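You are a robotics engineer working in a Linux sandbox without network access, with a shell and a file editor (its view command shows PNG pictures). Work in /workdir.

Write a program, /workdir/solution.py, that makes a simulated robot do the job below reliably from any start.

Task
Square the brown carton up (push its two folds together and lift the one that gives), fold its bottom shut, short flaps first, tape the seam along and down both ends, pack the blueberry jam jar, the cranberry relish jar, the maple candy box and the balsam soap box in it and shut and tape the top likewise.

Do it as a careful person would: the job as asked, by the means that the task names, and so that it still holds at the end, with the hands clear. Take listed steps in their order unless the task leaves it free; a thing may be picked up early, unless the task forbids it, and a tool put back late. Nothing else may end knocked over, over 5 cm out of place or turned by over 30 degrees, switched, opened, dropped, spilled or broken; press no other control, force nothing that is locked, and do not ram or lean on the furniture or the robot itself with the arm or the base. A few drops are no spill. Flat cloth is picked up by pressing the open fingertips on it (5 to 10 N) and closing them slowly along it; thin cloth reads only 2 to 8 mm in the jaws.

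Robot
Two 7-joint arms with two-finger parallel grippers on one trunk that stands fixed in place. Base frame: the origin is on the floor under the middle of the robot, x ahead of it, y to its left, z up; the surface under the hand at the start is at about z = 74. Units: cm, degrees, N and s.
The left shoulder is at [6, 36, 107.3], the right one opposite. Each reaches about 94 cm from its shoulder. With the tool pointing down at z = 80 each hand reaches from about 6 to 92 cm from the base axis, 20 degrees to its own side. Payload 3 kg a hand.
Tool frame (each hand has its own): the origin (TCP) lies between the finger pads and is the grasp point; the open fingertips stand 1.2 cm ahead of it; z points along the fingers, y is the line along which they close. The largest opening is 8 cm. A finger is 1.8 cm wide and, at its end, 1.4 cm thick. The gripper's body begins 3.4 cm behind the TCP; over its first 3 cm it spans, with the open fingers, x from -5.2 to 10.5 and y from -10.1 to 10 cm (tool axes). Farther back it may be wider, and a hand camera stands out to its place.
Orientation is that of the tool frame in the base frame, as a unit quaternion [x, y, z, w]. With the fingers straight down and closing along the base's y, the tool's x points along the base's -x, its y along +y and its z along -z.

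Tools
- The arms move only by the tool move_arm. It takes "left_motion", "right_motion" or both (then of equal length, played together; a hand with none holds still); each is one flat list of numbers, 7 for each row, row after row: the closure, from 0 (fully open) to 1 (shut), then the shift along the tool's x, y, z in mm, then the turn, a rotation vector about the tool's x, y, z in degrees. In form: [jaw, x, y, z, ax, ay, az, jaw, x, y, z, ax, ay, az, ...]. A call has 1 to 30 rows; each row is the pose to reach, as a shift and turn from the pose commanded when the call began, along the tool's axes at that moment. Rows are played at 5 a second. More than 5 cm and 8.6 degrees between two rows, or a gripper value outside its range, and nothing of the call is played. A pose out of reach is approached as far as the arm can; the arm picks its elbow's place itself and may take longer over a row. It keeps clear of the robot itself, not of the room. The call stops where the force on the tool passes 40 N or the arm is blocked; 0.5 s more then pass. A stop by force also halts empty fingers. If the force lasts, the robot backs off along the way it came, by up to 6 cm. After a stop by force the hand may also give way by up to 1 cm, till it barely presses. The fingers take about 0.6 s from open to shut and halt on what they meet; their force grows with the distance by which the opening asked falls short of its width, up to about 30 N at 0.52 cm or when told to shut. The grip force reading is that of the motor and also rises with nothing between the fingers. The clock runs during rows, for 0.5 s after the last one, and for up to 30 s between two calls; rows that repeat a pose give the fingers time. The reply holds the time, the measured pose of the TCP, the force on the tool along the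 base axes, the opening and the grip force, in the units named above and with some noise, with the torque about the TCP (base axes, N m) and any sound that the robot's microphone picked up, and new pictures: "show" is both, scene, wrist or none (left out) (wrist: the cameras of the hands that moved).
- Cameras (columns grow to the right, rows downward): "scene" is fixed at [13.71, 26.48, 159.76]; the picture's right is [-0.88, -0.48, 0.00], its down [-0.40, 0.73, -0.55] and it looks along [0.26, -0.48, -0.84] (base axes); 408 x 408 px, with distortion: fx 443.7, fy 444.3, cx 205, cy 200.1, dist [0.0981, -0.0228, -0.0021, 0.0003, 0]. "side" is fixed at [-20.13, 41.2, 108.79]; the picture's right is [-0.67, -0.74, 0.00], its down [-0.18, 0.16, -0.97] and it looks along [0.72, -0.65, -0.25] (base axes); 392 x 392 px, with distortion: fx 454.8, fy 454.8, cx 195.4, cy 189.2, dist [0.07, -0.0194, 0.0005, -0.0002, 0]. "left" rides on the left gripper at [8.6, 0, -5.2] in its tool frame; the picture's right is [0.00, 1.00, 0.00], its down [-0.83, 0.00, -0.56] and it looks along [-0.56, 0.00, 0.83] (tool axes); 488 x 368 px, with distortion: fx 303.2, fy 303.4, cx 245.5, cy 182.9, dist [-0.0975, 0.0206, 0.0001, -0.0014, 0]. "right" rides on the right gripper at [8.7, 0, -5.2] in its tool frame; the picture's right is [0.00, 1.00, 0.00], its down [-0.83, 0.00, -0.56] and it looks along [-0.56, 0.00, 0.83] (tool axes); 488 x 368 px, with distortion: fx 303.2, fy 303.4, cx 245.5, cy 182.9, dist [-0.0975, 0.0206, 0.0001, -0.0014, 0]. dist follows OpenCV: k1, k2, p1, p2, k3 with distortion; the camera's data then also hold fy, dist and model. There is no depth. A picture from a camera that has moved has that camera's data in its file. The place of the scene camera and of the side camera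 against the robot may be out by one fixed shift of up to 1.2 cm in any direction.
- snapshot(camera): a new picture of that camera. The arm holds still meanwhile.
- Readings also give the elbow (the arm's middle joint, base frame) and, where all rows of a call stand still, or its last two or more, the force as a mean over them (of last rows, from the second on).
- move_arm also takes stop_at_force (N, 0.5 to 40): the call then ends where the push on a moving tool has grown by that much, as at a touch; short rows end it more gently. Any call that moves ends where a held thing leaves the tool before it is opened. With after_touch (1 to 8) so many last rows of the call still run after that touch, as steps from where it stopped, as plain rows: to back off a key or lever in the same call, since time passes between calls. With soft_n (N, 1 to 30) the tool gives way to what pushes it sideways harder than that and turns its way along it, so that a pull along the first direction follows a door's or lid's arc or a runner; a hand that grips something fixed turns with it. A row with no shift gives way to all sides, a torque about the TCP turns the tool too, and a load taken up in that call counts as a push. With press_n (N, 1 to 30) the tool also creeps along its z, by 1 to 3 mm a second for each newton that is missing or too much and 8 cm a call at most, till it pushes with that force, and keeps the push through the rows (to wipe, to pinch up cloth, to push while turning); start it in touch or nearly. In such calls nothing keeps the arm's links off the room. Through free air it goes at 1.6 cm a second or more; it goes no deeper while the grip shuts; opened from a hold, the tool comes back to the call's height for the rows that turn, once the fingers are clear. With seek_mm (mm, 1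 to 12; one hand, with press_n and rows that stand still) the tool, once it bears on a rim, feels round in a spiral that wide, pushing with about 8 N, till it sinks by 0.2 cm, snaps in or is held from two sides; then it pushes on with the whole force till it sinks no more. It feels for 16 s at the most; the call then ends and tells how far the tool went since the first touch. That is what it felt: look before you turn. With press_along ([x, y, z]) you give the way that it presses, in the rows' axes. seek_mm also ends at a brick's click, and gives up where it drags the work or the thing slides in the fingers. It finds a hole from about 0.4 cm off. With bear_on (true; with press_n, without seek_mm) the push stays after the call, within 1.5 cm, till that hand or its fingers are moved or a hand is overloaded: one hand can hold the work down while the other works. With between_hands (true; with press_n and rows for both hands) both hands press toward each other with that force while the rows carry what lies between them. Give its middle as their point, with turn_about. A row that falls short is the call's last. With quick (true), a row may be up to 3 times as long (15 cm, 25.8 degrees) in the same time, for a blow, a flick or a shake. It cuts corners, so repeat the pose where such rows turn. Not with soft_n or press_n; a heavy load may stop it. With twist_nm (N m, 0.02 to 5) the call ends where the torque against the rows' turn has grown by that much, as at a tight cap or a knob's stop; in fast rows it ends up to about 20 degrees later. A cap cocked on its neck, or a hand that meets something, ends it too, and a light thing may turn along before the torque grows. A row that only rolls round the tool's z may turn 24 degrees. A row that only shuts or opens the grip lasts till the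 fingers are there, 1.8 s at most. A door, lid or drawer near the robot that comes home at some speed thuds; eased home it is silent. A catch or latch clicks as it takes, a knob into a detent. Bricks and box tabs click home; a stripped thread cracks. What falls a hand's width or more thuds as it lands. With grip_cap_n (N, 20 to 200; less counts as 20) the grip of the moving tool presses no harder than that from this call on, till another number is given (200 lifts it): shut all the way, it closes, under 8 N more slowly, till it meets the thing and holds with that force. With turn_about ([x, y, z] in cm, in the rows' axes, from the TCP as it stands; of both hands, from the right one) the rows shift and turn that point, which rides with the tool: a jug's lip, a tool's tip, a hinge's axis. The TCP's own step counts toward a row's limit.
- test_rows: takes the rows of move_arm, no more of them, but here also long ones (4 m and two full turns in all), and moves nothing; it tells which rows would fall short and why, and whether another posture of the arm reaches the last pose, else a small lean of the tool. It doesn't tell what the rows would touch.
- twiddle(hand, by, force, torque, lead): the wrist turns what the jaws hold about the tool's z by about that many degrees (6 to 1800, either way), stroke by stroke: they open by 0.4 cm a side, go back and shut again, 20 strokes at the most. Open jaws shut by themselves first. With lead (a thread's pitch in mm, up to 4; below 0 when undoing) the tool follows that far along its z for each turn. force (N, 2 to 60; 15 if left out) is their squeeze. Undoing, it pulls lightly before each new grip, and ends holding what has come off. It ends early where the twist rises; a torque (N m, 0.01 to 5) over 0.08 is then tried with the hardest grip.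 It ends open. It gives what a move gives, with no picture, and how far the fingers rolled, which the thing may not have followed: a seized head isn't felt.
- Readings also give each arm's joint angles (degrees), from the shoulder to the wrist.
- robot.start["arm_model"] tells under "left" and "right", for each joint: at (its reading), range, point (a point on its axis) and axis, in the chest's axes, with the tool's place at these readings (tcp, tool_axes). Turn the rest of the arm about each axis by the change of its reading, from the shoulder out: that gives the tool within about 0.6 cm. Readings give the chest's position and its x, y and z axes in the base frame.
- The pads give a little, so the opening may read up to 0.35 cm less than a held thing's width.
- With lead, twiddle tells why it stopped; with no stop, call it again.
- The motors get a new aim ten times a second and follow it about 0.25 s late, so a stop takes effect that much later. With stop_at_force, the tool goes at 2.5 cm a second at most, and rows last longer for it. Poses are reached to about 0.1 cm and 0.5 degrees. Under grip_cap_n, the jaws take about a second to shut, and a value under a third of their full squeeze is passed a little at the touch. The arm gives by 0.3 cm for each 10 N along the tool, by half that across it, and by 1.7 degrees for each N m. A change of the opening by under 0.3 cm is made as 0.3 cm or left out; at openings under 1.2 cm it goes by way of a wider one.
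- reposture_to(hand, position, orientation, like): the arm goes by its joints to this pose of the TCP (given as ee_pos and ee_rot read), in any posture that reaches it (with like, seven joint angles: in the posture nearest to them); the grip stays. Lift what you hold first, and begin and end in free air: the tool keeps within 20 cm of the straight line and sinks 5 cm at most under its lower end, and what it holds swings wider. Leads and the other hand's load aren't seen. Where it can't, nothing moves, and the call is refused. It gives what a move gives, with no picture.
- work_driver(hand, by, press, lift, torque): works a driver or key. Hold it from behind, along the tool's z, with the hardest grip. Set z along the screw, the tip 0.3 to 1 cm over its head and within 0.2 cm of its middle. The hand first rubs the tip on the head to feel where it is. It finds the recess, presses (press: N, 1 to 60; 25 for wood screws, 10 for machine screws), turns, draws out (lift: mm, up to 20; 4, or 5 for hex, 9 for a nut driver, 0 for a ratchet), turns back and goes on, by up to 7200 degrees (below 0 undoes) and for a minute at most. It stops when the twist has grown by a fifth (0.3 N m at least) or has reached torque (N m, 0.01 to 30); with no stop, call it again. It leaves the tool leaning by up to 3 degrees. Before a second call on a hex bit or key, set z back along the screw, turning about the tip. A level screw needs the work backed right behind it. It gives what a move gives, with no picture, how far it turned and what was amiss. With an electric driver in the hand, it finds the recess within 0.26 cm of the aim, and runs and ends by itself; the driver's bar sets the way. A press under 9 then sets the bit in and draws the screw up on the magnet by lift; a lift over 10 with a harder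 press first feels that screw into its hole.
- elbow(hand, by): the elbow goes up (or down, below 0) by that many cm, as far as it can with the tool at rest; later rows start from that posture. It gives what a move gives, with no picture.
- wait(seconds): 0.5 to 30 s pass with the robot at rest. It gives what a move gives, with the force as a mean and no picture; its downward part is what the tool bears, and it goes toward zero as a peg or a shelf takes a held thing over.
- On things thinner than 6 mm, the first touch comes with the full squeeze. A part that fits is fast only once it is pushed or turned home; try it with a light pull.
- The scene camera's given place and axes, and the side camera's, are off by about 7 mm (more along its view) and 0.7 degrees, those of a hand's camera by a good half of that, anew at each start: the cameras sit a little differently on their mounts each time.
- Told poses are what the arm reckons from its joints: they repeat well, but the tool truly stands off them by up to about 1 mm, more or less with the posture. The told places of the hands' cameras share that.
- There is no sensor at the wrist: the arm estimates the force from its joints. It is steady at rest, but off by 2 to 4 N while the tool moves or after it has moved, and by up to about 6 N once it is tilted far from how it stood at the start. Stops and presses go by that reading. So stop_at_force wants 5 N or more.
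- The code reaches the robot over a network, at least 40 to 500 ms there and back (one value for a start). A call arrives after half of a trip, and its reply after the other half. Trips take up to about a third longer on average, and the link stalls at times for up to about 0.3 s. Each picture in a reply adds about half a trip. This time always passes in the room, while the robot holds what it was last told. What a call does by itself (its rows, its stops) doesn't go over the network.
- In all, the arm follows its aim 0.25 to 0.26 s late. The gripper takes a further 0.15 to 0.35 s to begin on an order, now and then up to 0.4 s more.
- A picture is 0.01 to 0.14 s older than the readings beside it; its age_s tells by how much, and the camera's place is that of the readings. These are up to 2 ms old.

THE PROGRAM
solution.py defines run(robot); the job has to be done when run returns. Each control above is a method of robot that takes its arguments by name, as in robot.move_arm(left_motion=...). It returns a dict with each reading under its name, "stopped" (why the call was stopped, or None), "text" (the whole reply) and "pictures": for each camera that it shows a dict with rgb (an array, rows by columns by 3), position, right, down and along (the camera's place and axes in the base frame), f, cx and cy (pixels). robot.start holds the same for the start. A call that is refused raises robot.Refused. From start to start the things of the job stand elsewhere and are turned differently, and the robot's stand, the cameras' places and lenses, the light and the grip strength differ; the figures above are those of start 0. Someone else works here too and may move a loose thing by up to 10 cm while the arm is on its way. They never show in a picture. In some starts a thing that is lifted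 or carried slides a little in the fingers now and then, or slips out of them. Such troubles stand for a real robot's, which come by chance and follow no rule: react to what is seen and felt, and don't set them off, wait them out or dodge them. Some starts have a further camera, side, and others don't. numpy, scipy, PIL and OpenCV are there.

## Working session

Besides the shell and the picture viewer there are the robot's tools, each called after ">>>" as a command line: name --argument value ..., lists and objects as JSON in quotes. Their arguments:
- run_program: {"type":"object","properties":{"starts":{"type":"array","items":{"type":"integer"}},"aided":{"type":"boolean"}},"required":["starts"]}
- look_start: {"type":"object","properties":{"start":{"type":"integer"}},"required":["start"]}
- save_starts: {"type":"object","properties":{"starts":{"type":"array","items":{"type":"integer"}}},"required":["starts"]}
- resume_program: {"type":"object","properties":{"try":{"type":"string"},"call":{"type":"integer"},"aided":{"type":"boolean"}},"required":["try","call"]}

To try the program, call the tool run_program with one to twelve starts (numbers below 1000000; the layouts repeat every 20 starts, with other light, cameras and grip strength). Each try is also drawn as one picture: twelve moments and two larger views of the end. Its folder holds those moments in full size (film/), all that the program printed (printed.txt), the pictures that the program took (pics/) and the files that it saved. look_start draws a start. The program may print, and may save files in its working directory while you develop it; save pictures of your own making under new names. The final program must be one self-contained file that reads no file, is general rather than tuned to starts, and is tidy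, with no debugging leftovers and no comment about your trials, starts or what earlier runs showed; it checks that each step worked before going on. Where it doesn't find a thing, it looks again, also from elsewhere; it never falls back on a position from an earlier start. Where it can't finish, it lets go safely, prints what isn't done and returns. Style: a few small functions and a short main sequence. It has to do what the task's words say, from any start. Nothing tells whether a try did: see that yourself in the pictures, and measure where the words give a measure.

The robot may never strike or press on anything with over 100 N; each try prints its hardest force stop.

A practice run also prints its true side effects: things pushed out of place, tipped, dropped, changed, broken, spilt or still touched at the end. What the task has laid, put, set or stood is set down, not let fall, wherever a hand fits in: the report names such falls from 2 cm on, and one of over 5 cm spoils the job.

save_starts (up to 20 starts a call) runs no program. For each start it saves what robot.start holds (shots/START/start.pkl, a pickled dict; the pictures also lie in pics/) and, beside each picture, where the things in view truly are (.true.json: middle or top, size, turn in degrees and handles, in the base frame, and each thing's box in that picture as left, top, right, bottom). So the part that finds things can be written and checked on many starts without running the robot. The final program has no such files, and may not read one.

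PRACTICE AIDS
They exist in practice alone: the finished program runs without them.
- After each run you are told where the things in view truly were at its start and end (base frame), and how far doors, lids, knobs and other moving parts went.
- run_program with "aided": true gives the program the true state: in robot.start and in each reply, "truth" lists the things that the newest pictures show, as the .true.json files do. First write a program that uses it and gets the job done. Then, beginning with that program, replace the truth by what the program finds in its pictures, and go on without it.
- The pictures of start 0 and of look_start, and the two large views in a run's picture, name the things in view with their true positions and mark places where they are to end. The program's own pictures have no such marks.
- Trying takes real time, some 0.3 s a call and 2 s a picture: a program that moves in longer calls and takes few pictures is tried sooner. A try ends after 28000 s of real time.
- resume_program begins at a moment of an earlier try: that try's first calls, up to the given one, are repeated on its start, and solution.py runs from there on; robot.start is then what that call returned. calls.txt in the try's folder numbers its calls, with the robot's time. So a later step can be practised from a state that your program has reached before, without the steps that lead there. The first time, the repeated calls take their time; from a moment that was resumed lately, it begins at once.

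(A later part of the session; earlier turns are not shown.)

View /workdir/tmp/a.png

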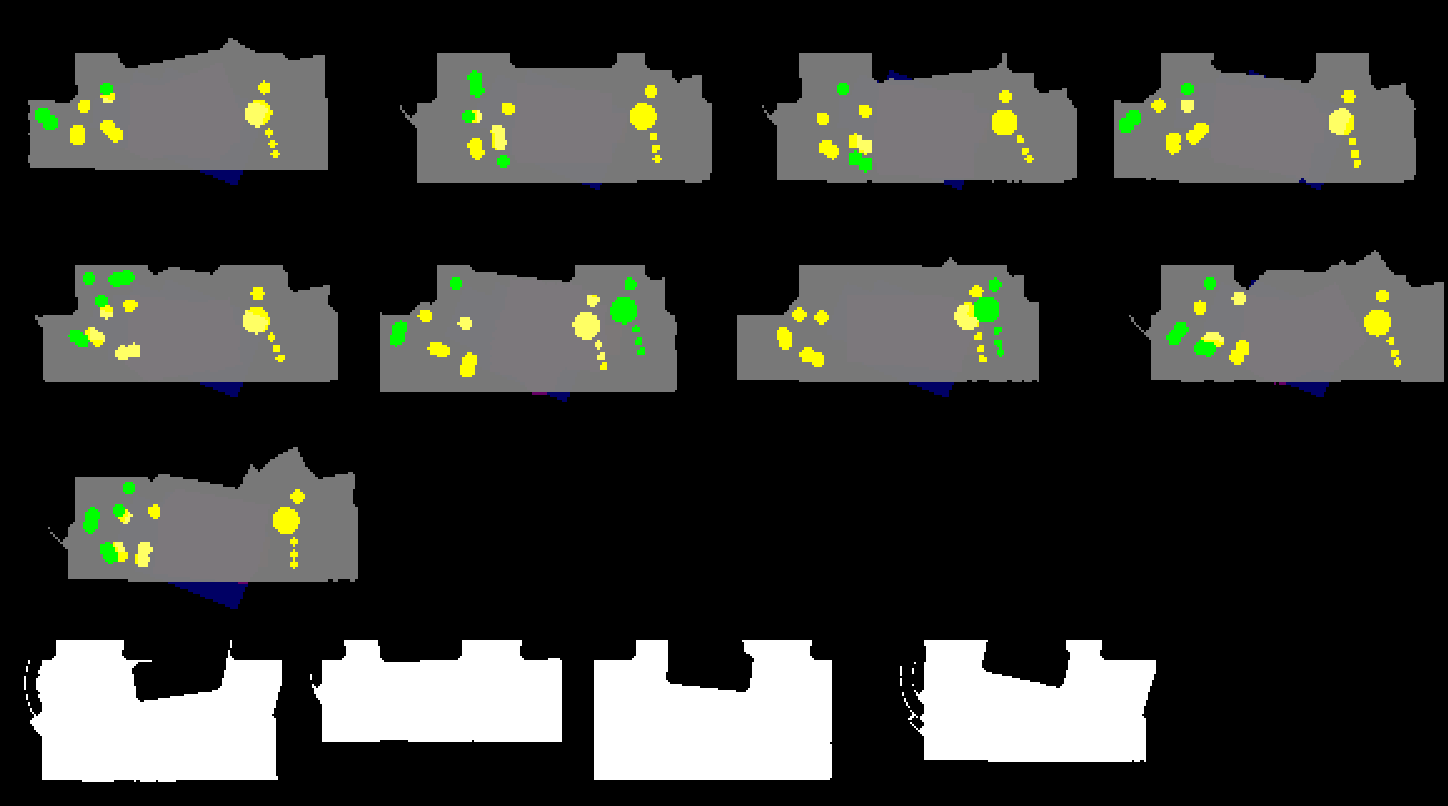

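```bash
cd /workdir && ls && wc -l src/*.py && cat src/p0.py src/p1.py
```

```text
bk.py
crop.py
cs.py
e1.py
e10.py
e11.py
e12.py
e13.py
e14.py
e15.py
e16.py
e17.py
e18.py
e19.py
e2.py
e20.py
e21.py
e22.py
e23.py
e24.py
e25.py
e3.py
e4.py
e5.py
e6.py
e7.py
e8.py
e9.py
eb2.py
ebase.py
k1.py
k2.py
k3.py
k4.py
kin.py
last.sh
lib0.py
mk.sh
pics
pr.sh
runs
sc.py
sc2.py
sc3.py
sc4.py
sc5.py
sc6.py
sc7.py
sc8.py
shots
solution.py
src
start0
sub.py
tmp
tools_c.py
tools_l.py
tools_m.py
v1.py
v2.py
zoom.py
   47 src/dev.py
   83 src/p0.py
   96 src/p1.py
  134 src/p2.py
  232 src/p3.py
  200 src/p4.py
   13 src/t1.py
  805 total
"""Sets a flat carton up, tapes its bottom, packs four goods in it and tapes its top.

Units are cm, degrees and N, in the robot's base frame.
"""
from collections import namedtuple
from itertools import zip_longest

import cv2
import numpy as np
from scipy import ndimage
from scipy.spatial.transform import Rotation

X, Y, Z = np.eye(3)
HANDS = ('left', 'right')
SIDE = {'left': -1, 'right': 1}     # the end of the carton that each hand works at
TABLE = 74.0


class Trouble(Exception):
    """A step did not work."""


# ---------------------------------------------------------------- geometry

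def vec(*values):
    return np.array(values, float)


def sin(angle):
    return np.sin(np.radians(angle))


def cos(angle):
    return np.cos(np.radians(angle))


def wrap(angle, period=360):
    return (angle + period / 2) % period - period / 2


def norm(v):
    return float(np.linalg.norm(v))


def heading(yaw):
    return vec(cos(yaw), sin(yaw), 0)


def at_height(point, z):
    return vec(point[0], point[1], z)


def turn(axis, angle):
    return Rotation.from_rotvec(axis / norm(axis) * np.radians(angle)).as_matrix()


def rotvec(R):
    return np.degrees(Rotation.from_matrix(R).as_rotvec())


def tool_axes(z, x):
    """The orientation with the fingers along z and the camera's side toward x."""
    z = z / norm(z)
    y = np.cross(z, x)
    y /= norm(y)
    return np.column_stack([np.cross(y, z), y, z])


def pitched(yaw, pitch=0):
    """Fingers down, the camera's side toward yaw and raised by pitch."""
    return tool_axes(heading(yaw) * sin(pitch) - Z * cos(pitch), heading(yaw))


class Frame:
    """A carton's frame: s runs along it from its left end to its right, v across it away from the robot."""

    def __init__(self, place, z):
        self.place, self.z = place, z
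        self.u, self.t = heading(place[2]), heading(place[2] + 90)

    def at(self, s, v, z=0):
        return at_height(self.place, self.z + z) + self.u * s + self.t * v


# ---------------------------------------------------------------- vision

class View:
    """A picture with its camera and its colour masks."""

    def __init__(self, picture, gains, offset):
        self.axes = np.column_stack([picture[k] for k in ('right', 'down', 'along')])
        self.eye = vec(*picture['position']) + self.axes @ offset
        self.focal = vec(picture['f'], picture['fy'])
        self.middle = vec(picture['cx'], picture['cy'])
        self.dist = vec(*picture['dist'])
        rgb = cv2.GaussianBlur((picture['rgb'] * gains / 255).astype(np.float32), (0, 0), 0.8)
        hue, sat, self.light = cv2.split(cv2.cvtColor(rgb, cv2.COLOR_RGB2HSV))
        hue = (hue + 60) % 360 - 60
        masks = {'warm': (hue > 11) & (hue < 80) & (sat > 0.05),
                 'red': (hue > -35) & (hue < 14) & (sat > 0.22),
                 'green': (hue > 65) & (hue < 182) & (sat > 0.1)}
        masks = {k: cv2.morphologyEx(m.astype(np.float32), cv2.MORPH_CLOSE, np.ones((5, 5)))
                 for k, m in masks.items()}
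        masks.update({'not ' + k: 1 - m for k, m in masks.items()})
        masks['table'] = ((hue > 178) & (hue < 280) & (sat > 0.06) & (self.light > 0.12)).astype(np.float32)
        rows, columns = np.indices(hue.shape)
        fingers = (rows - self.middle[1] > 0.2 * self.focal[1]) & (abs(columns - self.middle[0]) > 0.3 * self.focal[0])
        masks['bare'] = masks['table'] * ~fingers
        self.masks = {k: cv2.GaussianBlur(m, (0, 0), 1.5) for k, m in masks.items()}

    def pixels(self, points):
        local = (points - self.eye) @ self.axes
        flat = np.clip(local[..., :2] / np.maximum(local[..., 2:], 1e-3), -1.5, 1.5)
        x, y = flat[..., 0], flat[..., 1]
        k1, k2, p1, p2, k3 = self.dist
        r = x * x + y * y
        gain = 1 + r * (k1 + r * (k2 + r * k3))
        bent = np.stack([x * gain + 2 * p1 * x * y + p2 * (r + 2 * x * x),
                         y * gain + 2 * p2 * x * y + p1 * (r + 2 * y * y)], -1)
        return (bent * self.focal + self.middle).astype(np.float32)

    def sample(self, image, points):
        """The image's values at a table of points in space; 0 outside the picture."""
        return cv2.remap(image, self.pixels(points), None, cv2.INTER_LINEAR)


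def white_balance(picture):
    """Colour gains that take most of a camera's cast out, judged by the blue table top."""
    rgb = cv2.blur(picture['rgb'], (5, 5)).reshape(-1, 3) + 1.0
    rgb = rgb[rgb.max(1) > 60]
    blue = rgb[:, 2] / rgb[:, 0]
    table = np.median(rgb[blue > np.quantile(blue, 0.7)], 0)
    return (vec(0.8, 1, 1.22) * table[1] / table) ** 0.6


# An outline has rows of x, y, z and the outward normal's x, y, in the thing's own frame.
Shape = namedtuple('Shape', 'outline colour around')


def disc(radius, z, x=0, y=0):
    return np.array([(x + radius * cos(a), y + radius * sin(a), z, cos(a), sin(a)) for a in range(0, 360, 15)])


def oblong(length, width, z, x=0, y=0):
    ends = [(x + s * length / 2, y + k * width, z, s, 0) for s in (-1, 1) for k in np.linspace(-0.4, 0.4, 7)]
    sides = [(x + k * length, y + s * width / 2, z, 0, s) for s in (-1, 1) for k in np.linspace(-0.44, 0.44, 9)]
    return np.array(ends + sides)


def placed(points, places):
    """Points of a thing in the base frame, for each place (x, y, yaw, shear)."""
    x, y, yaw, shear = np.atleast_2d(places).T[:, :, None]
    u = np.stack([cos(yaw), sin(yaw), 0 * yaw], -1)
    v = np.stack([-sin(yaw + shear), cos(yaw + shear), 0 * yaw], -1)
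    return np.stack([x, y, 0 * x], -1) + u * points[:, :1] + v * points[:, 1:2] + Z * points[:, 2:3]


def match(views, shape, places, margin=0.5):
    """For each place, the share of the outline that has the thing's colour inside and its surroundings' outside."""
    points, step = shape.outline[:, :3], np.c_[shape.outline[:, 3:], np.zeros(len(shape.outline))] * margin
    inside, outside = placed(points - step, places), placed(points + step, places)
    seen = [v.sample(v.masks[shape.colour], inside) * v.sample(v.masks[shape.around], outside) for v in views]
    return np.max(seen, 0).mean(1)


def fit(views, shape, guess, spread, taken=(), slack=0.5):
    """The place within about spread of guess, and off the taken points, that matches best, and its match."""
    random = np.random.default_rng(0)
    size = np.abs(shape.outline[:, :2]).max()
    places = guess + random.uniform(-1, 1, (12000, 4)) * spread
    for margin in np.geomspace(min(size / 2, 3), slack / 2, 10):
        score = match(views, shape, places, margin)
        for point in taken:
            score[np.hypot(*(places[:, :2] - point[:2]).T) < 4.5] = 0
        best = places[np.argsort(-score)[:40]]
        scatter = np.minimum(spread, vec(1, 1, 60 / size, 60 / size) * margin)
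        places = best.repeat(25, 0) + random.normal(size=(1000, 4)) * scatter * random.random((1000, 1)) ** 2
    return best[0], match(views, shape, best[0], slack)[0]
```

```bash
cd /workdir && cat src/p2.py src/p3.py
```

```text
# ---------------------------------------------------------------- the arms

# A pose of a tool; what is left out stays as it is.
Pose = namedtuple('Pose', 'p R jaw', defaults=(None, None, None))
CAMERA = vec(8.65, 0, -5.2)         # a wrist camera's place in its tool's frame
ELBOW_UP = {'left': (20, 15, 10, 115, 0, 65, 0), 'right': (-20, -15, -10, 115, 0, 65, 0)}


def raised(pose, by):
    return pose._replace(p=pose.p + Z * by)


def azimuth(hand, point):
    """The direction from the hand's shoulder to a point."""
    return np.degrees(np.arctan2(point[1] + 36 * SIDE[hand], point[0] - 6))


def camera_at(eye, yaw=180, pitch=34):
    """The pose that puts the wrist camera at eye; with this pitch it looks straight down."""
    R = pitched(yaw, pitch)
    return Pose(eye - R @ CAMERA, R, 0)


class Rig:
    """Moves the two tools through poses in the base frame and takes pictures with them."""

    def __init__(self, robot):
        self.robot, self.state = robot, robot.start
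        self.aim = {h: self.measured(h, 0) for h in HANDS}
        self.gains, self.offset = {}, {h: np.zeros(3) for h in HANDS}
        self.heard = ''

    def measured(self, hand, jaw):
        return Pose(vec(*self.state[hand + '_ee_pos']), Rotation.from_quat(self.state[hand + '_ee_rot']).as_matrix(), jaw)

    def force(self, hand):
        return vec(*self.state[hand + '_contact_force'])

    def opening(self, hand):
        return self.state[hand + '_opening']

    def rows(self, ways, step, swing):
        """Cuts the hands' ways into rows of at most step cm and swing degrees, in time with each other."""
        rows = {h: [self.aim[h]] for h in ways}
        for goals in zip_longest(*ways.values(), fillvalue=Pose()):
            legs = {h: (rows[h][-1], Pose(*(a if b is None else b for a, b in zip(rows[h][-1], goal))))
                    for h, goal in zip(ways, goals)}
            count = 1 + int(max(max(norm(b.p - a.p) / step, norm(rotvec(a.R.T @ b.R)) / swing) for a, b in legs.values()))
            for h, (a, b) in legs.items():
                spin = Rotation.from_matrix(a.R.T @ b.R).as_rotvec()
                rows[h] += [Pose(a.p + (b.p - a.p) * k, a.R @ Rotation.from_rotvec(spin * k).as_matrix(),
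                                 a.jaw + (b.jaw - a.jaw) * k) for k in np.arange(1, count + 1) / count]
        return {h: r[1:] for h, r in rows.items()}

    def play(self, rows, options):
        """Plays up to 30 rows. Returns why they were not carried out in full, or None."""
        motions = {}
        for h, poses in rows.items():
            p, R, _ = self.aim[h]
            motions[h + '_motion'] = [float(v) for q in poses for v in (q.jaw, *(R.T @ (q.p - p) * 10), *rotvec(R.T @ q.R))]
        self.state = self.robot.move_arm(**motions, **options)
        self.aim.update({h: poses[-1] for h, poses in rows.items()})
        lines = self.state['text'].split('\n')
        self.heard += ' '.join(line for line in lines if line.startswith('heard')) + ' '
        problem = self.state['stopped']
        for h in HANDS:
            now = self.measured(h, self.aim[h].jaw)
            short = [line for line in lines if line.startswith(h + ' hand out of reach')]
            if short and (norm(now.p - self.aim[h].p) > 1 or norm(rotvec(now.R.T @ self.aim[h].R)) > 5):
                problem = problem or short[0]
            if short or (self.state['stopped'] and (h in rows or 'measured' in self.state['stopped'])):
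                self.aim[h] = now
        return problem

    def attempt(self, ways, step=3.5, swing=8, **options):
        """Moves the hands along their ways. Returns why they did not get to the end, or None."""
        rows = self.rows(ways, step, swing)
        for first in range(0, len(rows[next(iter(ways))]), 30):
            problem = self.play({h: r[first:first + 30] for h, r in rows.items()}, options)
            if problem:
                return problem

    def move(self, ways, **options):
        problem = self.attempt(ways, **options)
        if problem:
            raise Trouble(problem)

    def go(self, hand, *way, **options):
        self.move({hand: way}, **options)

    def both(self, way, **options):
        """Moves both hands, each along way(hand)."""
        self.move({h: way(h) for h in HANDS}, **options)

    def here(self, hand, shift):
        return Pose(self.aim[hand].p + shift)

    def jaws(self, hands, jaw, force=200):
        for h in hands:
            self.aim[h] = self.aim[h]._replace(jaw=jaw)
        self.move({h: [Pose()] * 6 for h in hands}, grip_cap_n=force)

    def wait(self, seconds):
        self.state = self.robot.wait(seconds=seconds)

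    def swing(self, hand, pose, like=None):
        """Takes a hand through free air to a pose, by its joints and into a good posture."""
        try:
            self.state = self.robot.reposture_to(hand=hand, position=pose.p.tolist(), like=list(like or ELBOW_UP[hand]),
                                                 orientation=Rotation.from_matrix(pose.R).as_quat().tolist())
        except self.robot.Refused as why:
            raise Trouble(why)
        self.aim[hand] = self.measured(hand, self.aim[hand].jaw)
        if self.state['stopped']:
            raise Trouble(self.state['stopped'])

    def rest(self, *hands):
        """Lifts hands over all things and puts them aside."""
        self.move({h: [Pose(at_height(self.aim[h].p, max(self.aim[h].p[2], 107)))] for h in hands}, step=4.5)
        for h in hands:
            self.swing(h, Pose(vec(46, {'left': 22, 'right': -56}[h], 110), pitched(180)))

    def view(self, hand):
        picture = self.robot.snapshot(camera=hand)['pictures'][hand]
        if hand not in self.gains:
            self.gains[hand] = white_balance(picture)
        return View(picture, self.gains[hand], self.offset[hand])

    def look(self, hand, eye, yaw=180, pitch=34):
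        """A picture from eye, or from as near to it as the arm gets."""
        self.attempt({hand: [camera_at(eye, yaw, pitch)]}, step=4.5)
        return self.view(hand)


# ---------------------------------------------------------------- the things on the table

# discs (x, y, radius) cover a thing's footprint; width is where it is gripped.
Thing = namedtuple('Thing', 'shape discs top length width hand')
GUN = 'tape gun'
THINGS = {
    GUN: Thing(Shape(np.r_[disc(3.6, 79.7, 3.65, 0.9), oblong(13, 2.2, 78, -8.8, -1.8)], 'red', 'not red'),
               vec((3.65, 0.9, 5.4), (13, -4, 2.6), (-14, -1.8, 1.6), (-10, -1.8, 1.6), (-5, -1.8, 1.6)), 79.8, 30.7, 2.2, 'right'),
    'maple candy box': Thing(Shape(oblong(9, 5, 77), 'warm', 'table'), vec((-2.2, 0, 3), (2.2, 0, 3)), 77, 9, 5, 'left'),
    'balsam soap box': Thing(Shape(oblong(7.5, 4.8, 77), 'green', 'table'), vec((-1.5, 0, 2.9), (1.5, 0, 2.9)), 77, 7.5, 4.8, 'left'),
    'cranberry relish jar': Thing(Shape(disc(2.7, 79.6), 'red', 'table'), vec((0, 0, 2.7)), 79.6, 5.2, 5.2, 'left'),
    'blueberry jam jar': Thing(Shape(disc(2.7, 79.6), 'warm', 'table'), vec((0, 0, 2.7)), 79.6, 5.2, 5.2, 'left'),
}
SHEET = Shape(oblong(37.2, 26.3, 74.9), 'warm', 'table')
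ANYWHERE = vec(52, -15, 0, 0), vec(30, 58, 180, 0)
NEARBY = vec(13, 13, 180, 0)
# The table's plane in cells of 1 cm.
CELLS = np.stack(np.meshgrid(np.arange(10., 95), np.arange(-90., 55), [TABLE], indexing='ij'), -1)[:, :, 0]


def cells_under(place, first, last, half_width):
    frame = Frame(place, TABLE)
    s, v = ((CELLS - frame.at(0, 0)) @ axis for axis in (frame.u, frame.t))
    return (s > first) & (s < last) & (abs(v) < half_width)


def cells_near(name, place, margin):
    discs = THINGS[name].discs
    gaps = np.linalg.norm((CELLS[:, :, None] - placed(discs, place)[0])[..., :2], axis=-1) - discs[:, 2]
    return gaps.min(-1) < margin


def room(cells, name, places):
    """How far a thing at each of these places stays from the marked cells."""
    discs = THINGS[name].discs
    index = np.moveaxis(placed(discs, places) - CELLS[0, 0], -1, 0)[:2]
    return (ndimage.map_coordinates(ndimage.distance_transform_edt(~cells), index, order=1) - discs[:, 2]).min(1)


def survey(rig, hands=HANDS):
    """Pictures of the whole table."""
    views = []
    for x, pitch in ((44, 34), (54, 14)):
        rig.attempt({h: [camera_at(vec(x, {'left': 10, 'right': -44}[h], 120), 180, pitch)] for h in hands}, step=4.5)
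        views += [rig.view(h) for h in hands]
    return views


def find_sheet(views, guess, spread):
    """The flat carton's place, with the slots of its upper layer toward its left end, or None."""
    place, score = fit(views, SHEET, guess, spread)
    grid = np.array([(s, v, 74.8) for v in (-11, -9, -7, 7, 9, 11) for s in np.arange(-5, -2, 0.1)])
    dark = []
    for flip in (0, 180):
        light = [v.sample(v.light, placed(grid, place + vec(0, 0, flip, 0))).reshape(6, -1) for v in views]
        dark.append(np.median(np.vstack([1 - (a.min(1) + 0.01) / (np.median(a, 1) + 0.01) for a in light]), 1).max())
    place[2] = wrap(place[2] + 180 * np.argmax(dark) + 90) - 90
    return place if score > 0.45 else None


class Scene:
    """Where the things stand and which cells of the table are free."""

    def __init__(self, rig):
        rig.rest(*HANDS)
        views = survey(rig)
        self.places, self.held = {}, None
        self.sheet = find_sheet(views, *ANYWHERE)
        if self.sheet is None:
            views += [rig.look(h, vec(50, -18 * SIDE[h] - 10, 126), 150) for h in HANDS]
            self.sheet = find_sheet(views, *ANYWHERE)
        if self.sheet is None:
            raise Trouble('the flat carton is not in sight')
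        for name in THINGS:
            self.search(rig, name, views)
        self.gun_home = self.places[GUN]
        bare = np.max([v.sample(v.masks['bare'], CELLS) for v in views], 0) > 0.5
        bare |= cells_under(self.sheet, -19, 19, 13.5) & (bare.sum(1) > 25)[:, None]
        self.edge = CELLS[np.flatnonzero(bare[:45].sum(1) < 30).max(initial=0), 0, 0] + 0.5
        for name, place in self.places.items():
            bare |= cells_near(name, place, 2.5)
        self.free = ndimage.binary_closing(bare, iterations=2) & (CELLS[..., 0] > self.edge)

    def others(self, name):
        return {other: place for other, place in self.places.items() if other != name}

    def taken(self, name):
        return [point for other, place in self.others(name).items() for point in placed(THINGS[other].discs, place)[0]]

    def search(self, rig, name, views=()):
        """Finds a thing anywhere on the table, from new viewpoints where these views do not show it."""
        hand = THINGS[name].hand
        for eye in (None, vec(46, 20, 118), vec(62, 4, 118), vec(38, 0, 118), vec(60, 26, 118)):
            if eye is not None:
                eye = eye if hand == 'left' else vec(eye[0], -eye[1] - 36, eye[2])
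                views = [rig.look(hand, eye, azimuth(hand, eye) + 120)]
            if views:
                place, score = fit(views, THINGS[name].shape, *ANYWHERE, self.taken(name), slack=1.2)
                if score > 0.6:
                    self.places[name] = place
                    return
        raise Trouble(f'the {name} is not in sight')

    def inspect(self, rig, name, bearing=100):
        """Looks straight down at a thing, following it if it has been moved. Returns the view."""
        thing = THINGS[name]
        for _ in range(5):
            guess = self.places[name]
            eye = at_height(guess, 105)
            view = rig.look(thing.hand, eye, azimuth(thing.hand, eye) + bearing)
            place, score = fit([view], thing.shape, guess, NEARBY, self.taken(name))
            if score < 0.6:
                self.search(rig, name)
                continue
            self.places[name] = place
            if norm((place - guess)[:2]) < 3:
                return view
        raise Trouble(f'the {name} is not to be made out')

    def calibrate(self, rig, name):
        """Finds how far a wrist camera is out sideways, by seeing one thing from two directions."""
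        hand = THINGS[name].hand
        for _ in range(3):
            seen = [(self.inspect(rig, name, bearing).axes[:2, :2], self.places[name][:2]) for bearing in (140, 60)]
            error = np.linalg.solve(seen[0][0] - seen[1][0], seen[0][1] - seen[1][1])
            if norm(error) < 1.3:
                rig.offset[hand][:2] -= error
                self.places[name][:2] -= seen[1][0] @ error
                return
        raise Trouble(f'the {hand} camera sees the {name} in two places')


# ---------------------------------------------------------------- taking and setting down

def grasps(name, place, to_pack):
    """Ways to grip a thing. Goods for packing are held so that the hand need not go deep into the carton."""
    thing = THINGS[name]
    if name == GUN:
        return [Pose(Frame(place, 76.7).at(-4.5, -1.8), pitched(place[2] + 180, -15), 0.4)]
    if 'jar' in name:
        return [Pose(at_height(place, 79.8), pitched(azimuth('left', place) + a, 18), 0) for a in (80, 50, 110, 20, 140)]
    yaws = sorted((place[2], place[2] + 180), key=lambda yaw: abs(wrap(yaw - azimuth('left', place) - 125)))
    back, pitch = (thing.length / 2 - 0.7, 35) if to_pack else (0, 0)
    return [Pose(at_height(place, 76.9) - heading(yaw) * back, pitched(yaw, pitch), 1 - (thing.width + 1.7) / 8) for yaw in yaws]


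def clearance(scene, name, grasp):
    """How far the hand's low parts stay from the other things, counted up to 1 cm."""
    finger = 4 * (1 - grasp.jaw) + 0.7
    parts = [(0, -finger, 1.2, 1), (0, finger, 1.2, 1), (-4.4, 0, -3.4, 1.6), (-1.5, -7.5, -3.7, 2.5), (-1.5, 7.5, -3.7, 2.5)]
    gaps = [1]
    for other, place in scene.others(name).items():
        for *local, radius in parts:
            point = grasp.p + grasp.R @ local
            if point[2] < THINGS[other].top + 0.8:
                discs = THINGS[other].discs
                gaps.append(min(np.linalg.norm((placed(discs, place)[0] - point)[:, :2], axis=1) - discs[:, 2]) - radius)
    return min(gaps)


def holds(rig, name):
    return abs(rig.opening(THINGS[name].hand) - THINGS[name].width) < 0.55


def take(rig, scene, name, to_pack=False):
    """Grips a thing and lifts it a little. Returns the pose in which it was gripped."""
    thing, hand = THINGS[name], THINGS[name].hand
    failures = 0
    for _ in range(6):
        scene.inspect(rig, name)
        options = sorted(grasps(name, scene.places[name], to_pack), key=lambda g: -round(clearance(scene, name, g), 1))
        grasp = options[failures % len(options)]
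        if rig.attempt({hand: [raised(grasp, 14), raised(grasp, 7)]}):
            failures += 1
        elif match([rig.view(hand)], thing.shape, scene.places[name])[0] > 0.25:
            if rig.attempt({hand: [grasp]}, step=1, stop_at_force=14):
                failures += 1
            else:
                rig.jaws([hand], 1, 200 if name == GUN else 20)
                if holds(rig, name) and not rig.attempt({hand: [Pose(grasp.p + Z * 2)]}, step=1) and holds(rig, name):
                    scene.held = name
                    return grasp
                rig.attempt({hand: [Pose(grasp.p)]}, step=1, stop_at_force=8)
                rig.jaws([hand], grasp.jaw)
        rig.attempt({hand: [rig.here(hand, Z * 9)]})
    raise Trouble(f'the {name} could not be gripped')


def set_down(rig, scene, pose):
    """Lowers what is held to a pose, or till it bears on something, and lets go."""
    hand = THINGS[scene.held].hand
    rig.go(hand, Pose(pose.p + Z * 1.5, pose.R), step=2.5)
    rig.attempt({hand: [Pose(pose.p)]}, step=0.4, stop_at_force=8)
    rig.jaws([hand], pose.jaw)
    scene.held = None
    rig.go(hand, rig.here(hand, Z * 4), Pose(at_height(pose.p, 97)), step=2.5)


def shifted(grasp, old, new):
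    """A grasp after its thing has gone from one place to another."""
    spin = turn(Z, new[2] - old[2])
    return Pose(at_height(new, 0) + spin @ (grasp.p - at_height(old, 0)), spin @ grasp.R, grasp.jaw)


def spare_place(scene, name, zone):
    """The nearest place for a thing that is on the table, out of the zone and roomy."""
    hand, old = THINGS[name].hand, scene.places[name]
    places = np.c_[CELLS[..., :2].reshape(-1, 2), np.tile(old[2:], (CELLS[..., 0].size, 1))]
    reach = np.hypot(places[:, 0] - 6, places[:, 1] + 36 * SIDE[hand])
    crowd = np.any([cells_near(other, place, 0) for other, place in scene.others(name).items()], 0)
    to_border, to_others = room(~scene.free, name, places), room(crowd, name, places)
    good = (reach > 40) & (reach < 72) & (to_border > 1.5) & (to_others > 2.5) & (room(zone, name, places) > 1)
    cost = np.hypot(*(places - old)[:, :2].T) + 8 * np.maximum(0, 5.5 - to_others) + 4 * np.maximum(0, 5 - to_border)
    if not good.any():
        raise Trouble(f'there is no room to put the {name} aside')
    return places[good][cost[good].argmin()]


def put_aside(rig, scene, name, zone):
    for _ in range(3):
        if room(zone, name, scene.places[name])[0] > 0:
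            return
        grasp = take(rig, scene, name)
        place = spare_place(scene, name, zone)
        goal = shifted(grasp, scene.places[name], place)
        hand = THINGS[name].hand
        if rig.attempt({hand: [Pose(grasp.p + Z * 7.5), Pose(goal.p + Z * 7.5)]}, step=2.5) or not holds(rig, name):
            raise Trouble(f'the {name} was lost on the way')
        set_down(rig, scene, goal)
        scene.places[name] = place
```

```bash
cd /workdir && cat src/p4.py src/dev.py src/t1.py mk.sh
```

```text
# ---------------------------------------------------------------- setting the carton up

LYING = Shape(oblong(22.7, 26.3, 89.6), 'warm', 'not warm')     # squared, on its side
STANDING = Shape(oblong(22.7, 15.7, 100.2), 'warm', 'not warm')     # on end, all flaps straight


def work_place(scene):
    """Where both arms reach the standing carton well, clear of the table's edge and of the tape gun's home."""
    x = np.clip(scene.edge + 20, 42.5, 44)
    if scene.edge + 12 > x:
        return vec(scene.edge + 9, max(-34, scene.gun_home[1] + 24), -90, 0)
    return vec(x, max(-26, scene.gun_home[1] + 24), -112, 0)


def sheet_route(scene):
    """Places through which the flat carton slides to where it is squared, short of what stands behind it."""
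    gun = THINGS[GUN].discs
    y = (placed(gun, scene.places[GUN])[0, :, 1] + gun[:, 2]).max() + 27
    goal = vec(max(46, scene.edge + 13), max(y, -27) if y < -14 else -23, -96, 0)
    behind = ~scene.free & (CELLS[..., 0] > max(scene.sheet[0], scene.edge + 25))
    route = []
    for k in np.linspace(0, 1, 13)[1:]:
        place = scene.sheet + (goal - scene.sheet) * vec(k, k ** 0.7, k ** 1.5, 0)
        while (cells_under(place, -19.5, 19.5, 14) & behind).any() and place[0] > scene.edge + 8:
            place[0] -= 0.5
        route.append(place)
    return route


def clear_room(rig, scene, route):
    """Puts aside what the carton or the hands would run into."""
    zone = np.any([cells_under(place, -19, 19, 13.5) for place in route], 0)
    put_aside(rig, scene, GUN, zone | cells_under(route[-1], 0, 26, 6))
    zone |= cells_under(route[-1], -34, 0, 6) | cells_under(route[-1], -26, 0, 13)
    zone |= cells_under(work_place(scene), -22, 22, 17) | cells_under(work_place(scene), -33, 0, 11)
    for name in sorted(scene.others(GUN), key=lambda n: -scene.places[n][1]):
        put_aside(rig, scene, name, zone)


def view_sheet(rig, scene):
    rig.rest('left')
    for _ in range(3):
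        eye = at_height(scene.sheet, 118) + X
        place = find_sheet([rig.look('right', eye, azimuth('right', eye) + 150)], scene.sheet, vec(12, 12, 35, 0))
        if place is None:
            rig.rest('right')
            place = find_sheet(survey(rig), *ANYWHERE)
            rig.rest('left')
        if place is None:
            break
        moved, scene.sheet = norm((place - scene.sheet)[:2]), place
        if moved < 3:
            return
    raise Trouble('the flat carton is not in sight')


def drag_pose(place, hand, height):
    s, v = {'left': (-8, 0), 'right': (14, 6)}[hand]
    return Pose(Frame(place, 75.9).at(s, v, height), pitched(place[2] + 180), 0.15)


def bring_sheet(rig, scene):
    """Slides the flat carton, with both hands pressing on it, to where it is squared."""
    route = sheet_route(scene)
    for _ in range(4):
        clear_room(rig, scene, route)
        view_sheet(rig, scene)
        route = sheet_route(scene)
        if (abs(scene.sheet - route[-1]) < vec(1.5, 1.5, 5, 1)).all():
            return
        clear_room(rig, scene, route)
        rig.both(lambda h: [drag_pose(scene.sheet, h, 14), drag_pose(scene.sheet, h, 1.5)])
        rig.both(lambda h: [drag_pose(scene.sheet, h, -0.45)] * 2, step=0.6)
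        rig.both(lambda h: [drag_pose(place, h, -0.45) for place in route], step=1.2, swing=4)
        rig.both(lambda h: [drag_pose(route[-1], h, 2), drag_pose(route[-1], h, 16)])
        scene.sheet = route[-1]
    raise Trouble('the flat carton does not slide into place')


def left_fold_pose(sheet, angle, squeeze, lean):
    """The left fingertips against the lower fold, while the wall there stands at angle."""
    R = turn(sheet.t, -lean) @ pitched(sheet.place[2] + 180)
    height = 1.8 * sin(lean) - 0.1      # of the fingers' edge over the hinge
    if height > 0.35 * cos(angle):
        s = (height * cos(angle) - 0.35) / sin(angle)
    else:
        s = min(0, (0.35 * cos(angle) - height) * sin(lean) / cos(lean) - 0.35 * sin(angle))
    return Pose(sheet.at(-18.5 + squeeze + s, 0, height + 0.35) - R @ vec(-0.9, 0, 1.2), R, 0.15)


def right_fold_pose(sheet, angle, squeeze, press=0):
    """The right fingertips in the notch of the fold that rises, while its wall stands at angle."""
    R = turn(sheet.t, 6) @ pitched(sheet.place[2] + 180)
    z = 0.35 + 15 * sin(angle) + max(0, -0.35 * cos(angle)) - press
    return Pose(sheet.at(3.5 + 15 * cos(angle) - squeeze, 0, z) - R @ vec(0.9, 0, 1.2), R, 0.15)


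def open_sheet(rig, sheet):
    """Pushes the two folds together, lifts the one that gives, and bends it past square since it springs back."""
    def follow(steps, step):
        rig.move({'left': [left_fold_pose(sheet, angle, squeeze, lean) for angle, squeeze, lean, _ in steps],
                  'right': [right_fold_pose(sheet, angle, squeeze, press) for angle, squeeze, _, press in steps]}, step=step)

    rig.move({'left': [raised(left_fold_pose(sheet, 2, -1, 3), 12)], 'right': [raised(right_fold_pose(sheet, 2, -1), 12)]})
    follow([(2, -1, 3, 0)], 2)
    follow([(2, 1, 3, 0)] * 3, 0.5)
    follow([(10, 0.9, 3, 0), (15, 0.6, 3, 0), (20, 0.4, 3, 0), (20, 0.4, 3, 0)], 0.6)
    follow([(30, 0.3, 3, 0), (40, 0.2, 8, 0.05), (50, 0.15, 17, 0.1), (60, 0.15, 24, 0.1), (70, 0.1, 30, 0.15),
            (80, 0.1, 30, 0.15), (88, 0.1, 30, 0.15)], 0.8)
    rig.go('left', rig.here('left', Z * 2 - sheet.u * 1.5), rig.here('left', Z * 14 - sheet.u * 5), step=1.5)
    rig.go('right', *[right_fold_pose(sheet, angle, 0, 0.35) for angle in range(90, 136, 5)], step=0.9)
    rig.wait(8)
    rig.go('right', *[right_fold_pose(sheet, angle, 0, 0.1) for angle in range(130, 84, -5)], step=0.9)
    rig.go('right', rig.here('right', Z + sheet.u * 2), rig.here('right', Z * 8 + sheet.u * 6), step=1.5)


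def locate(rig, shape, guess, shear=0, good=0.6):
    """The carton's place, seen from straight above it, or None if it has not this shape."""
    z = min(shape.outline[0, 2] + 36, 131)
    for shift in (vec(0, 0, 0), vec(-3, 3, 0), vec(2, -3, 2)):
        eye = at_height(guess, z) + shift
        place, score = fit([rig.look('right', eye, azimuth('right', eye) + 150)], shape, guess, vec(12, 12, 30, shear))
        if score > good:
            if norm(place[:2] - eye[:2]) < 5.5:
                return place
            guess = place


def square_up(rig, scene):
    """Returns the place of the squared carton, which still lies on its side."""
    for _ in range(3):
        bring_sheet(rig, scene)
        sheet = Frame(scene.sheet, TABLE)
        try:
            open_sheet(rig, sheet)
        except Trouble as why:
            print('squaring is tried again:', why)
            rig.both(lambda h: [rig.here(h, Z + sheet.u * SIDE[h] * 2), rig.here(h, Z * 16 + sheet.u * SIDE[h] * 5)])
        rig.rest('left')
        place = locate(rig, LYING, vec(*sheet.at(-6.2, 0)[:2], scene.sheet[2], 0), good=0.55)
        if place is not None:
            return place
    raise Trouble('the carton does not open')


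def stand_up(rig, scene, lying):
    """Takes the carton by a short bottom flap and stands it bottom up. Returns where it should be."""
    box, goal = Frame(lying, TABLE), work_place(scene)
    middle = box.at(-0.3, 0, 7.85)
    grip = Pose(box.at(-11.5, -11.8, 12.3), pitched(lying[2] + 90, 60), 0.65)
    end = vec(max(goal[0], scene.edge + 12), middle[1], 0)

    def tipped(angle, lift):
        spin = turn(box.u, -angle)
        centre = at_height(middle + (end - middle) * angle / 90, TABLE + 7.85 * cos(angle) + 13.2 * sin(angle) + lift)
        return Pose(centre + spin @ (grip.p - middle), spin @ grip.R)

    before = grip._replace(p=grip.p - grip.R[:, 2] * 5)
    rig.rest('right')
    rig.swing('left', raised(before, 10), (25, 17, 54, 135, -88, 72, -45))
    rig.go('left', before)
    rig.go('left', grip, step=1)
    rig.jaws(['left'], 1)
    if rig.opening('left') < 0.15:
        raise Trouble('the flap was missed')
    rig.go('left', *[tipped(angle, 0.4) for angle in range(0, 91, 10)], tipped(90, 0), step=1.5, swing=5)
    rig.jaws(['left'], 0.7)
    rig.go('left', rig.here('left', -rig.aim['left'].R[:, 2] * 6))
    rig.rest('left')
    return vec(end[0], end[1], lying[2] + 8, -16)


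def pinch_pose(place, hand, z, jaw=None):
    """A hand over the middle of a short flap of the standing carton."""
    across = heading(place[2] + place[3])
    return Pose(Frame(place, z).at(11 * SIDE[hand], 0) + across * 0.17 * SIDE[hand], pitched(place[2] + place[3] - 90), jaw)


def true_up(rig, scene, guess):
    """Carries the standing carton by its short flaps to the work place and makes its corners square."""
    goal = work_place(scene)
    for _ in range(4):
        place = locate(rig, STANDING, guess, shear=25)
        if place is None:
            raise Trouble('the carton does not stand on end')
        if (abs(place - goal) < vec(1.5, 2, 5, 2)).all():
            return place
        rig.both(lambda h: [pinch_pose(place, h, 109, 0.55), pinch_pose(place, h, 103)])
        rig.both(lambda h: [pinch_pose(place, h, 98.3)], step=1, stop_at_force=12)
        rig.jaws(HANDS, 1)
        beyond = goal - vec(0, 0, 0, np.clip(place[3] * 0.5 + np.sign(place[3]) * 5, -14, 14))
        way = [place + (beyond - place) * k for k in np.linspace(0, 1, 6)] + [beyond, goal]
        rig.both(lambda h: [pinch_pose(p, h, 98.8) for p in way] + [pinch_pose(goal, h, 98.3)], step=1.5, swing=5)
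        rig.jaws(HANDS, 0.55)
        rig.both(lambda h: [rig.here(h, Z * 6)])
        rig.rest('left')
        guess = goal
    raise Trouble('the carton does not stay square')


# ---- dev hooks
import pickle, base64, zlib, traceback
np.set_printoptions(precision=2, suppress=True, linewidth=200)
TRUTH = {}; CALLS = [0]; RIG = []
class Spy:
    def __init__(s, r): s.r = r; s.start = r.start; s.Refused = r.Refused; s.note(r.start)
    def note(s, x):
        for t in x.get('truth') or []: TRUTH[t['name']] = t
    def __getattr__(s, n):
        def f(**kw):
            x = getattr(s.r, n)(**kw); CALLS[0] += 1; s.note(x)
            ex = [l for l in x['text'].split('\n') if not l.startswith(('time','left_','right_','chest','left joints','right joints','pictures','stops so far','stopped in','heard: rip'))] if n != 'snapshot' else []
            if x.get('stopped'): ex.append(x['stopped'].split(';')[0])
            if ex: print(f'  !{CALLS[0]} {n}', ' / '.join(ex).replace('approached as far as the arm can', '')[:200])
            return x
        return f
def say(tag=''):
    g = RIG[0]; l = g.state
    print(f"#{CALLS[0]} {tag} t={l['time']:.0f}", *[f"| {h[0]} {g.measured(h,0).p.round(1)} F{g.force(h).round(0)} o{l[h+'_opening']:.1f} {[round(v) for v in l[h+'_joint angles']]}" for h in HANDS])
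def carton():
    o = [''.join(w[:2] for w in n.replace('brown carton ', '').replace(' flap', '').split()) + f"={t['now']:.0f}" for n, t in TRUTH.items() if 'now' in t and abs(t['now']) > 2.5]
    t = TRUTH.get('brown carton'); i = TRUTH.get('brown carton inside')
    return ' '.join(sorted(o)) + f" {t and (t['centre'], t['yaw'], t['tilt'])} {i and (i['top'], i['yaw'])}"
def spy(name, after):
    f = globals()[name]
    def g(*a, **k):
        r = f(*a, **k); after(r, *a); return r
    globals()[name] = g
def truth_of(name):
    t = TRUTH.get('red tape gun' if name == GUN else name); return t and (t['centre'][:2], t['yaw'])
_fit = fit; LAST = [0]
def fit(*a, **k):
    r = _fit(*a, **k); LAST[0] = r[1]; return r
spy('take', lambda r, rig, sc, n, *a: print(f'#{CALLS[0]} took', n, sc.places[n], truth_of(n), 'o', rig.opening(THINGS[n].hand)))
spy('locate', lambda r, *a: print(f'#{CALLS[0]} locate', r, round(float(LAST[0]), 2), carton()))
spy('view_sheet', lambda r, rig, sc: print(f'#{CALLS[0]} sheet', Frame(sc.sheet, 0).at(-7.5, 0)[:2], sc.sheet[2].round(1), round(float(LAST[0]), 2), truth_of('brown carton')))
def keep(tag, *state):
    rig = RIG[0]; say('KEEP ' + tag)
    d = dict(calls=CALLS[0], aim={h: tuple(a) for h, a in rig.aim.items()}, gains=rig.gains, offset=rig.offset, scene=vars(state[0]), rest=state[1:])
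    open(f'keep_{tag}.txt', 'w').write(base64.b64encode(zlib.compress(pickle.dumps(d))).decode())
def restore(robot, blob):
    d = pickle.loads(zlib.decompress(base64.b64decode(blob))); rig = begin(robot); CALLS[0] = d['calls']
    rig.aim = {h: Pose(*a) for h, a in d['aim'].items()}; rig.gains = d['gains']; rig.offset = d['offset']
    sc = Scene.__new__(Scene); sc.__dict__.update(d['scene']); return (rig, sc, *d['rest'])
def begin(robot):
    RIG.append(Rig(Spy(robot))); return RIG[0]
def run(robot):
    rig = begin(robot)
    try:
        scene = Scene(rig); print('edge', scene.edge, 'work', work_place(scene), {h: g for h, g in rig.gains.items()})
        cv2.imwrite('free.png', scene.free.astype(np.uint8) * 255)
        scene.calibrate(rig, GUN)
        scene.calibrate(rig, min(scene.others(GUN), key=lambda n: norm(scene.places[n][:2] - (45, 15))))
        print(rig.offset); keep('scene', scene)
        lying = square_up(rig, scene); keep('lying', scene, lying)
        guess = stand_up(rig, scene, lying); keep('stood', scene, guess)
        place = true_up(rig, scene, guess); keep('true', scene, place)
    except Trouble:
        print(traceback.format_exc()[-900:]); say('END')
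#!/bin/bash
cat "$@" > /workdir/solution.py
```

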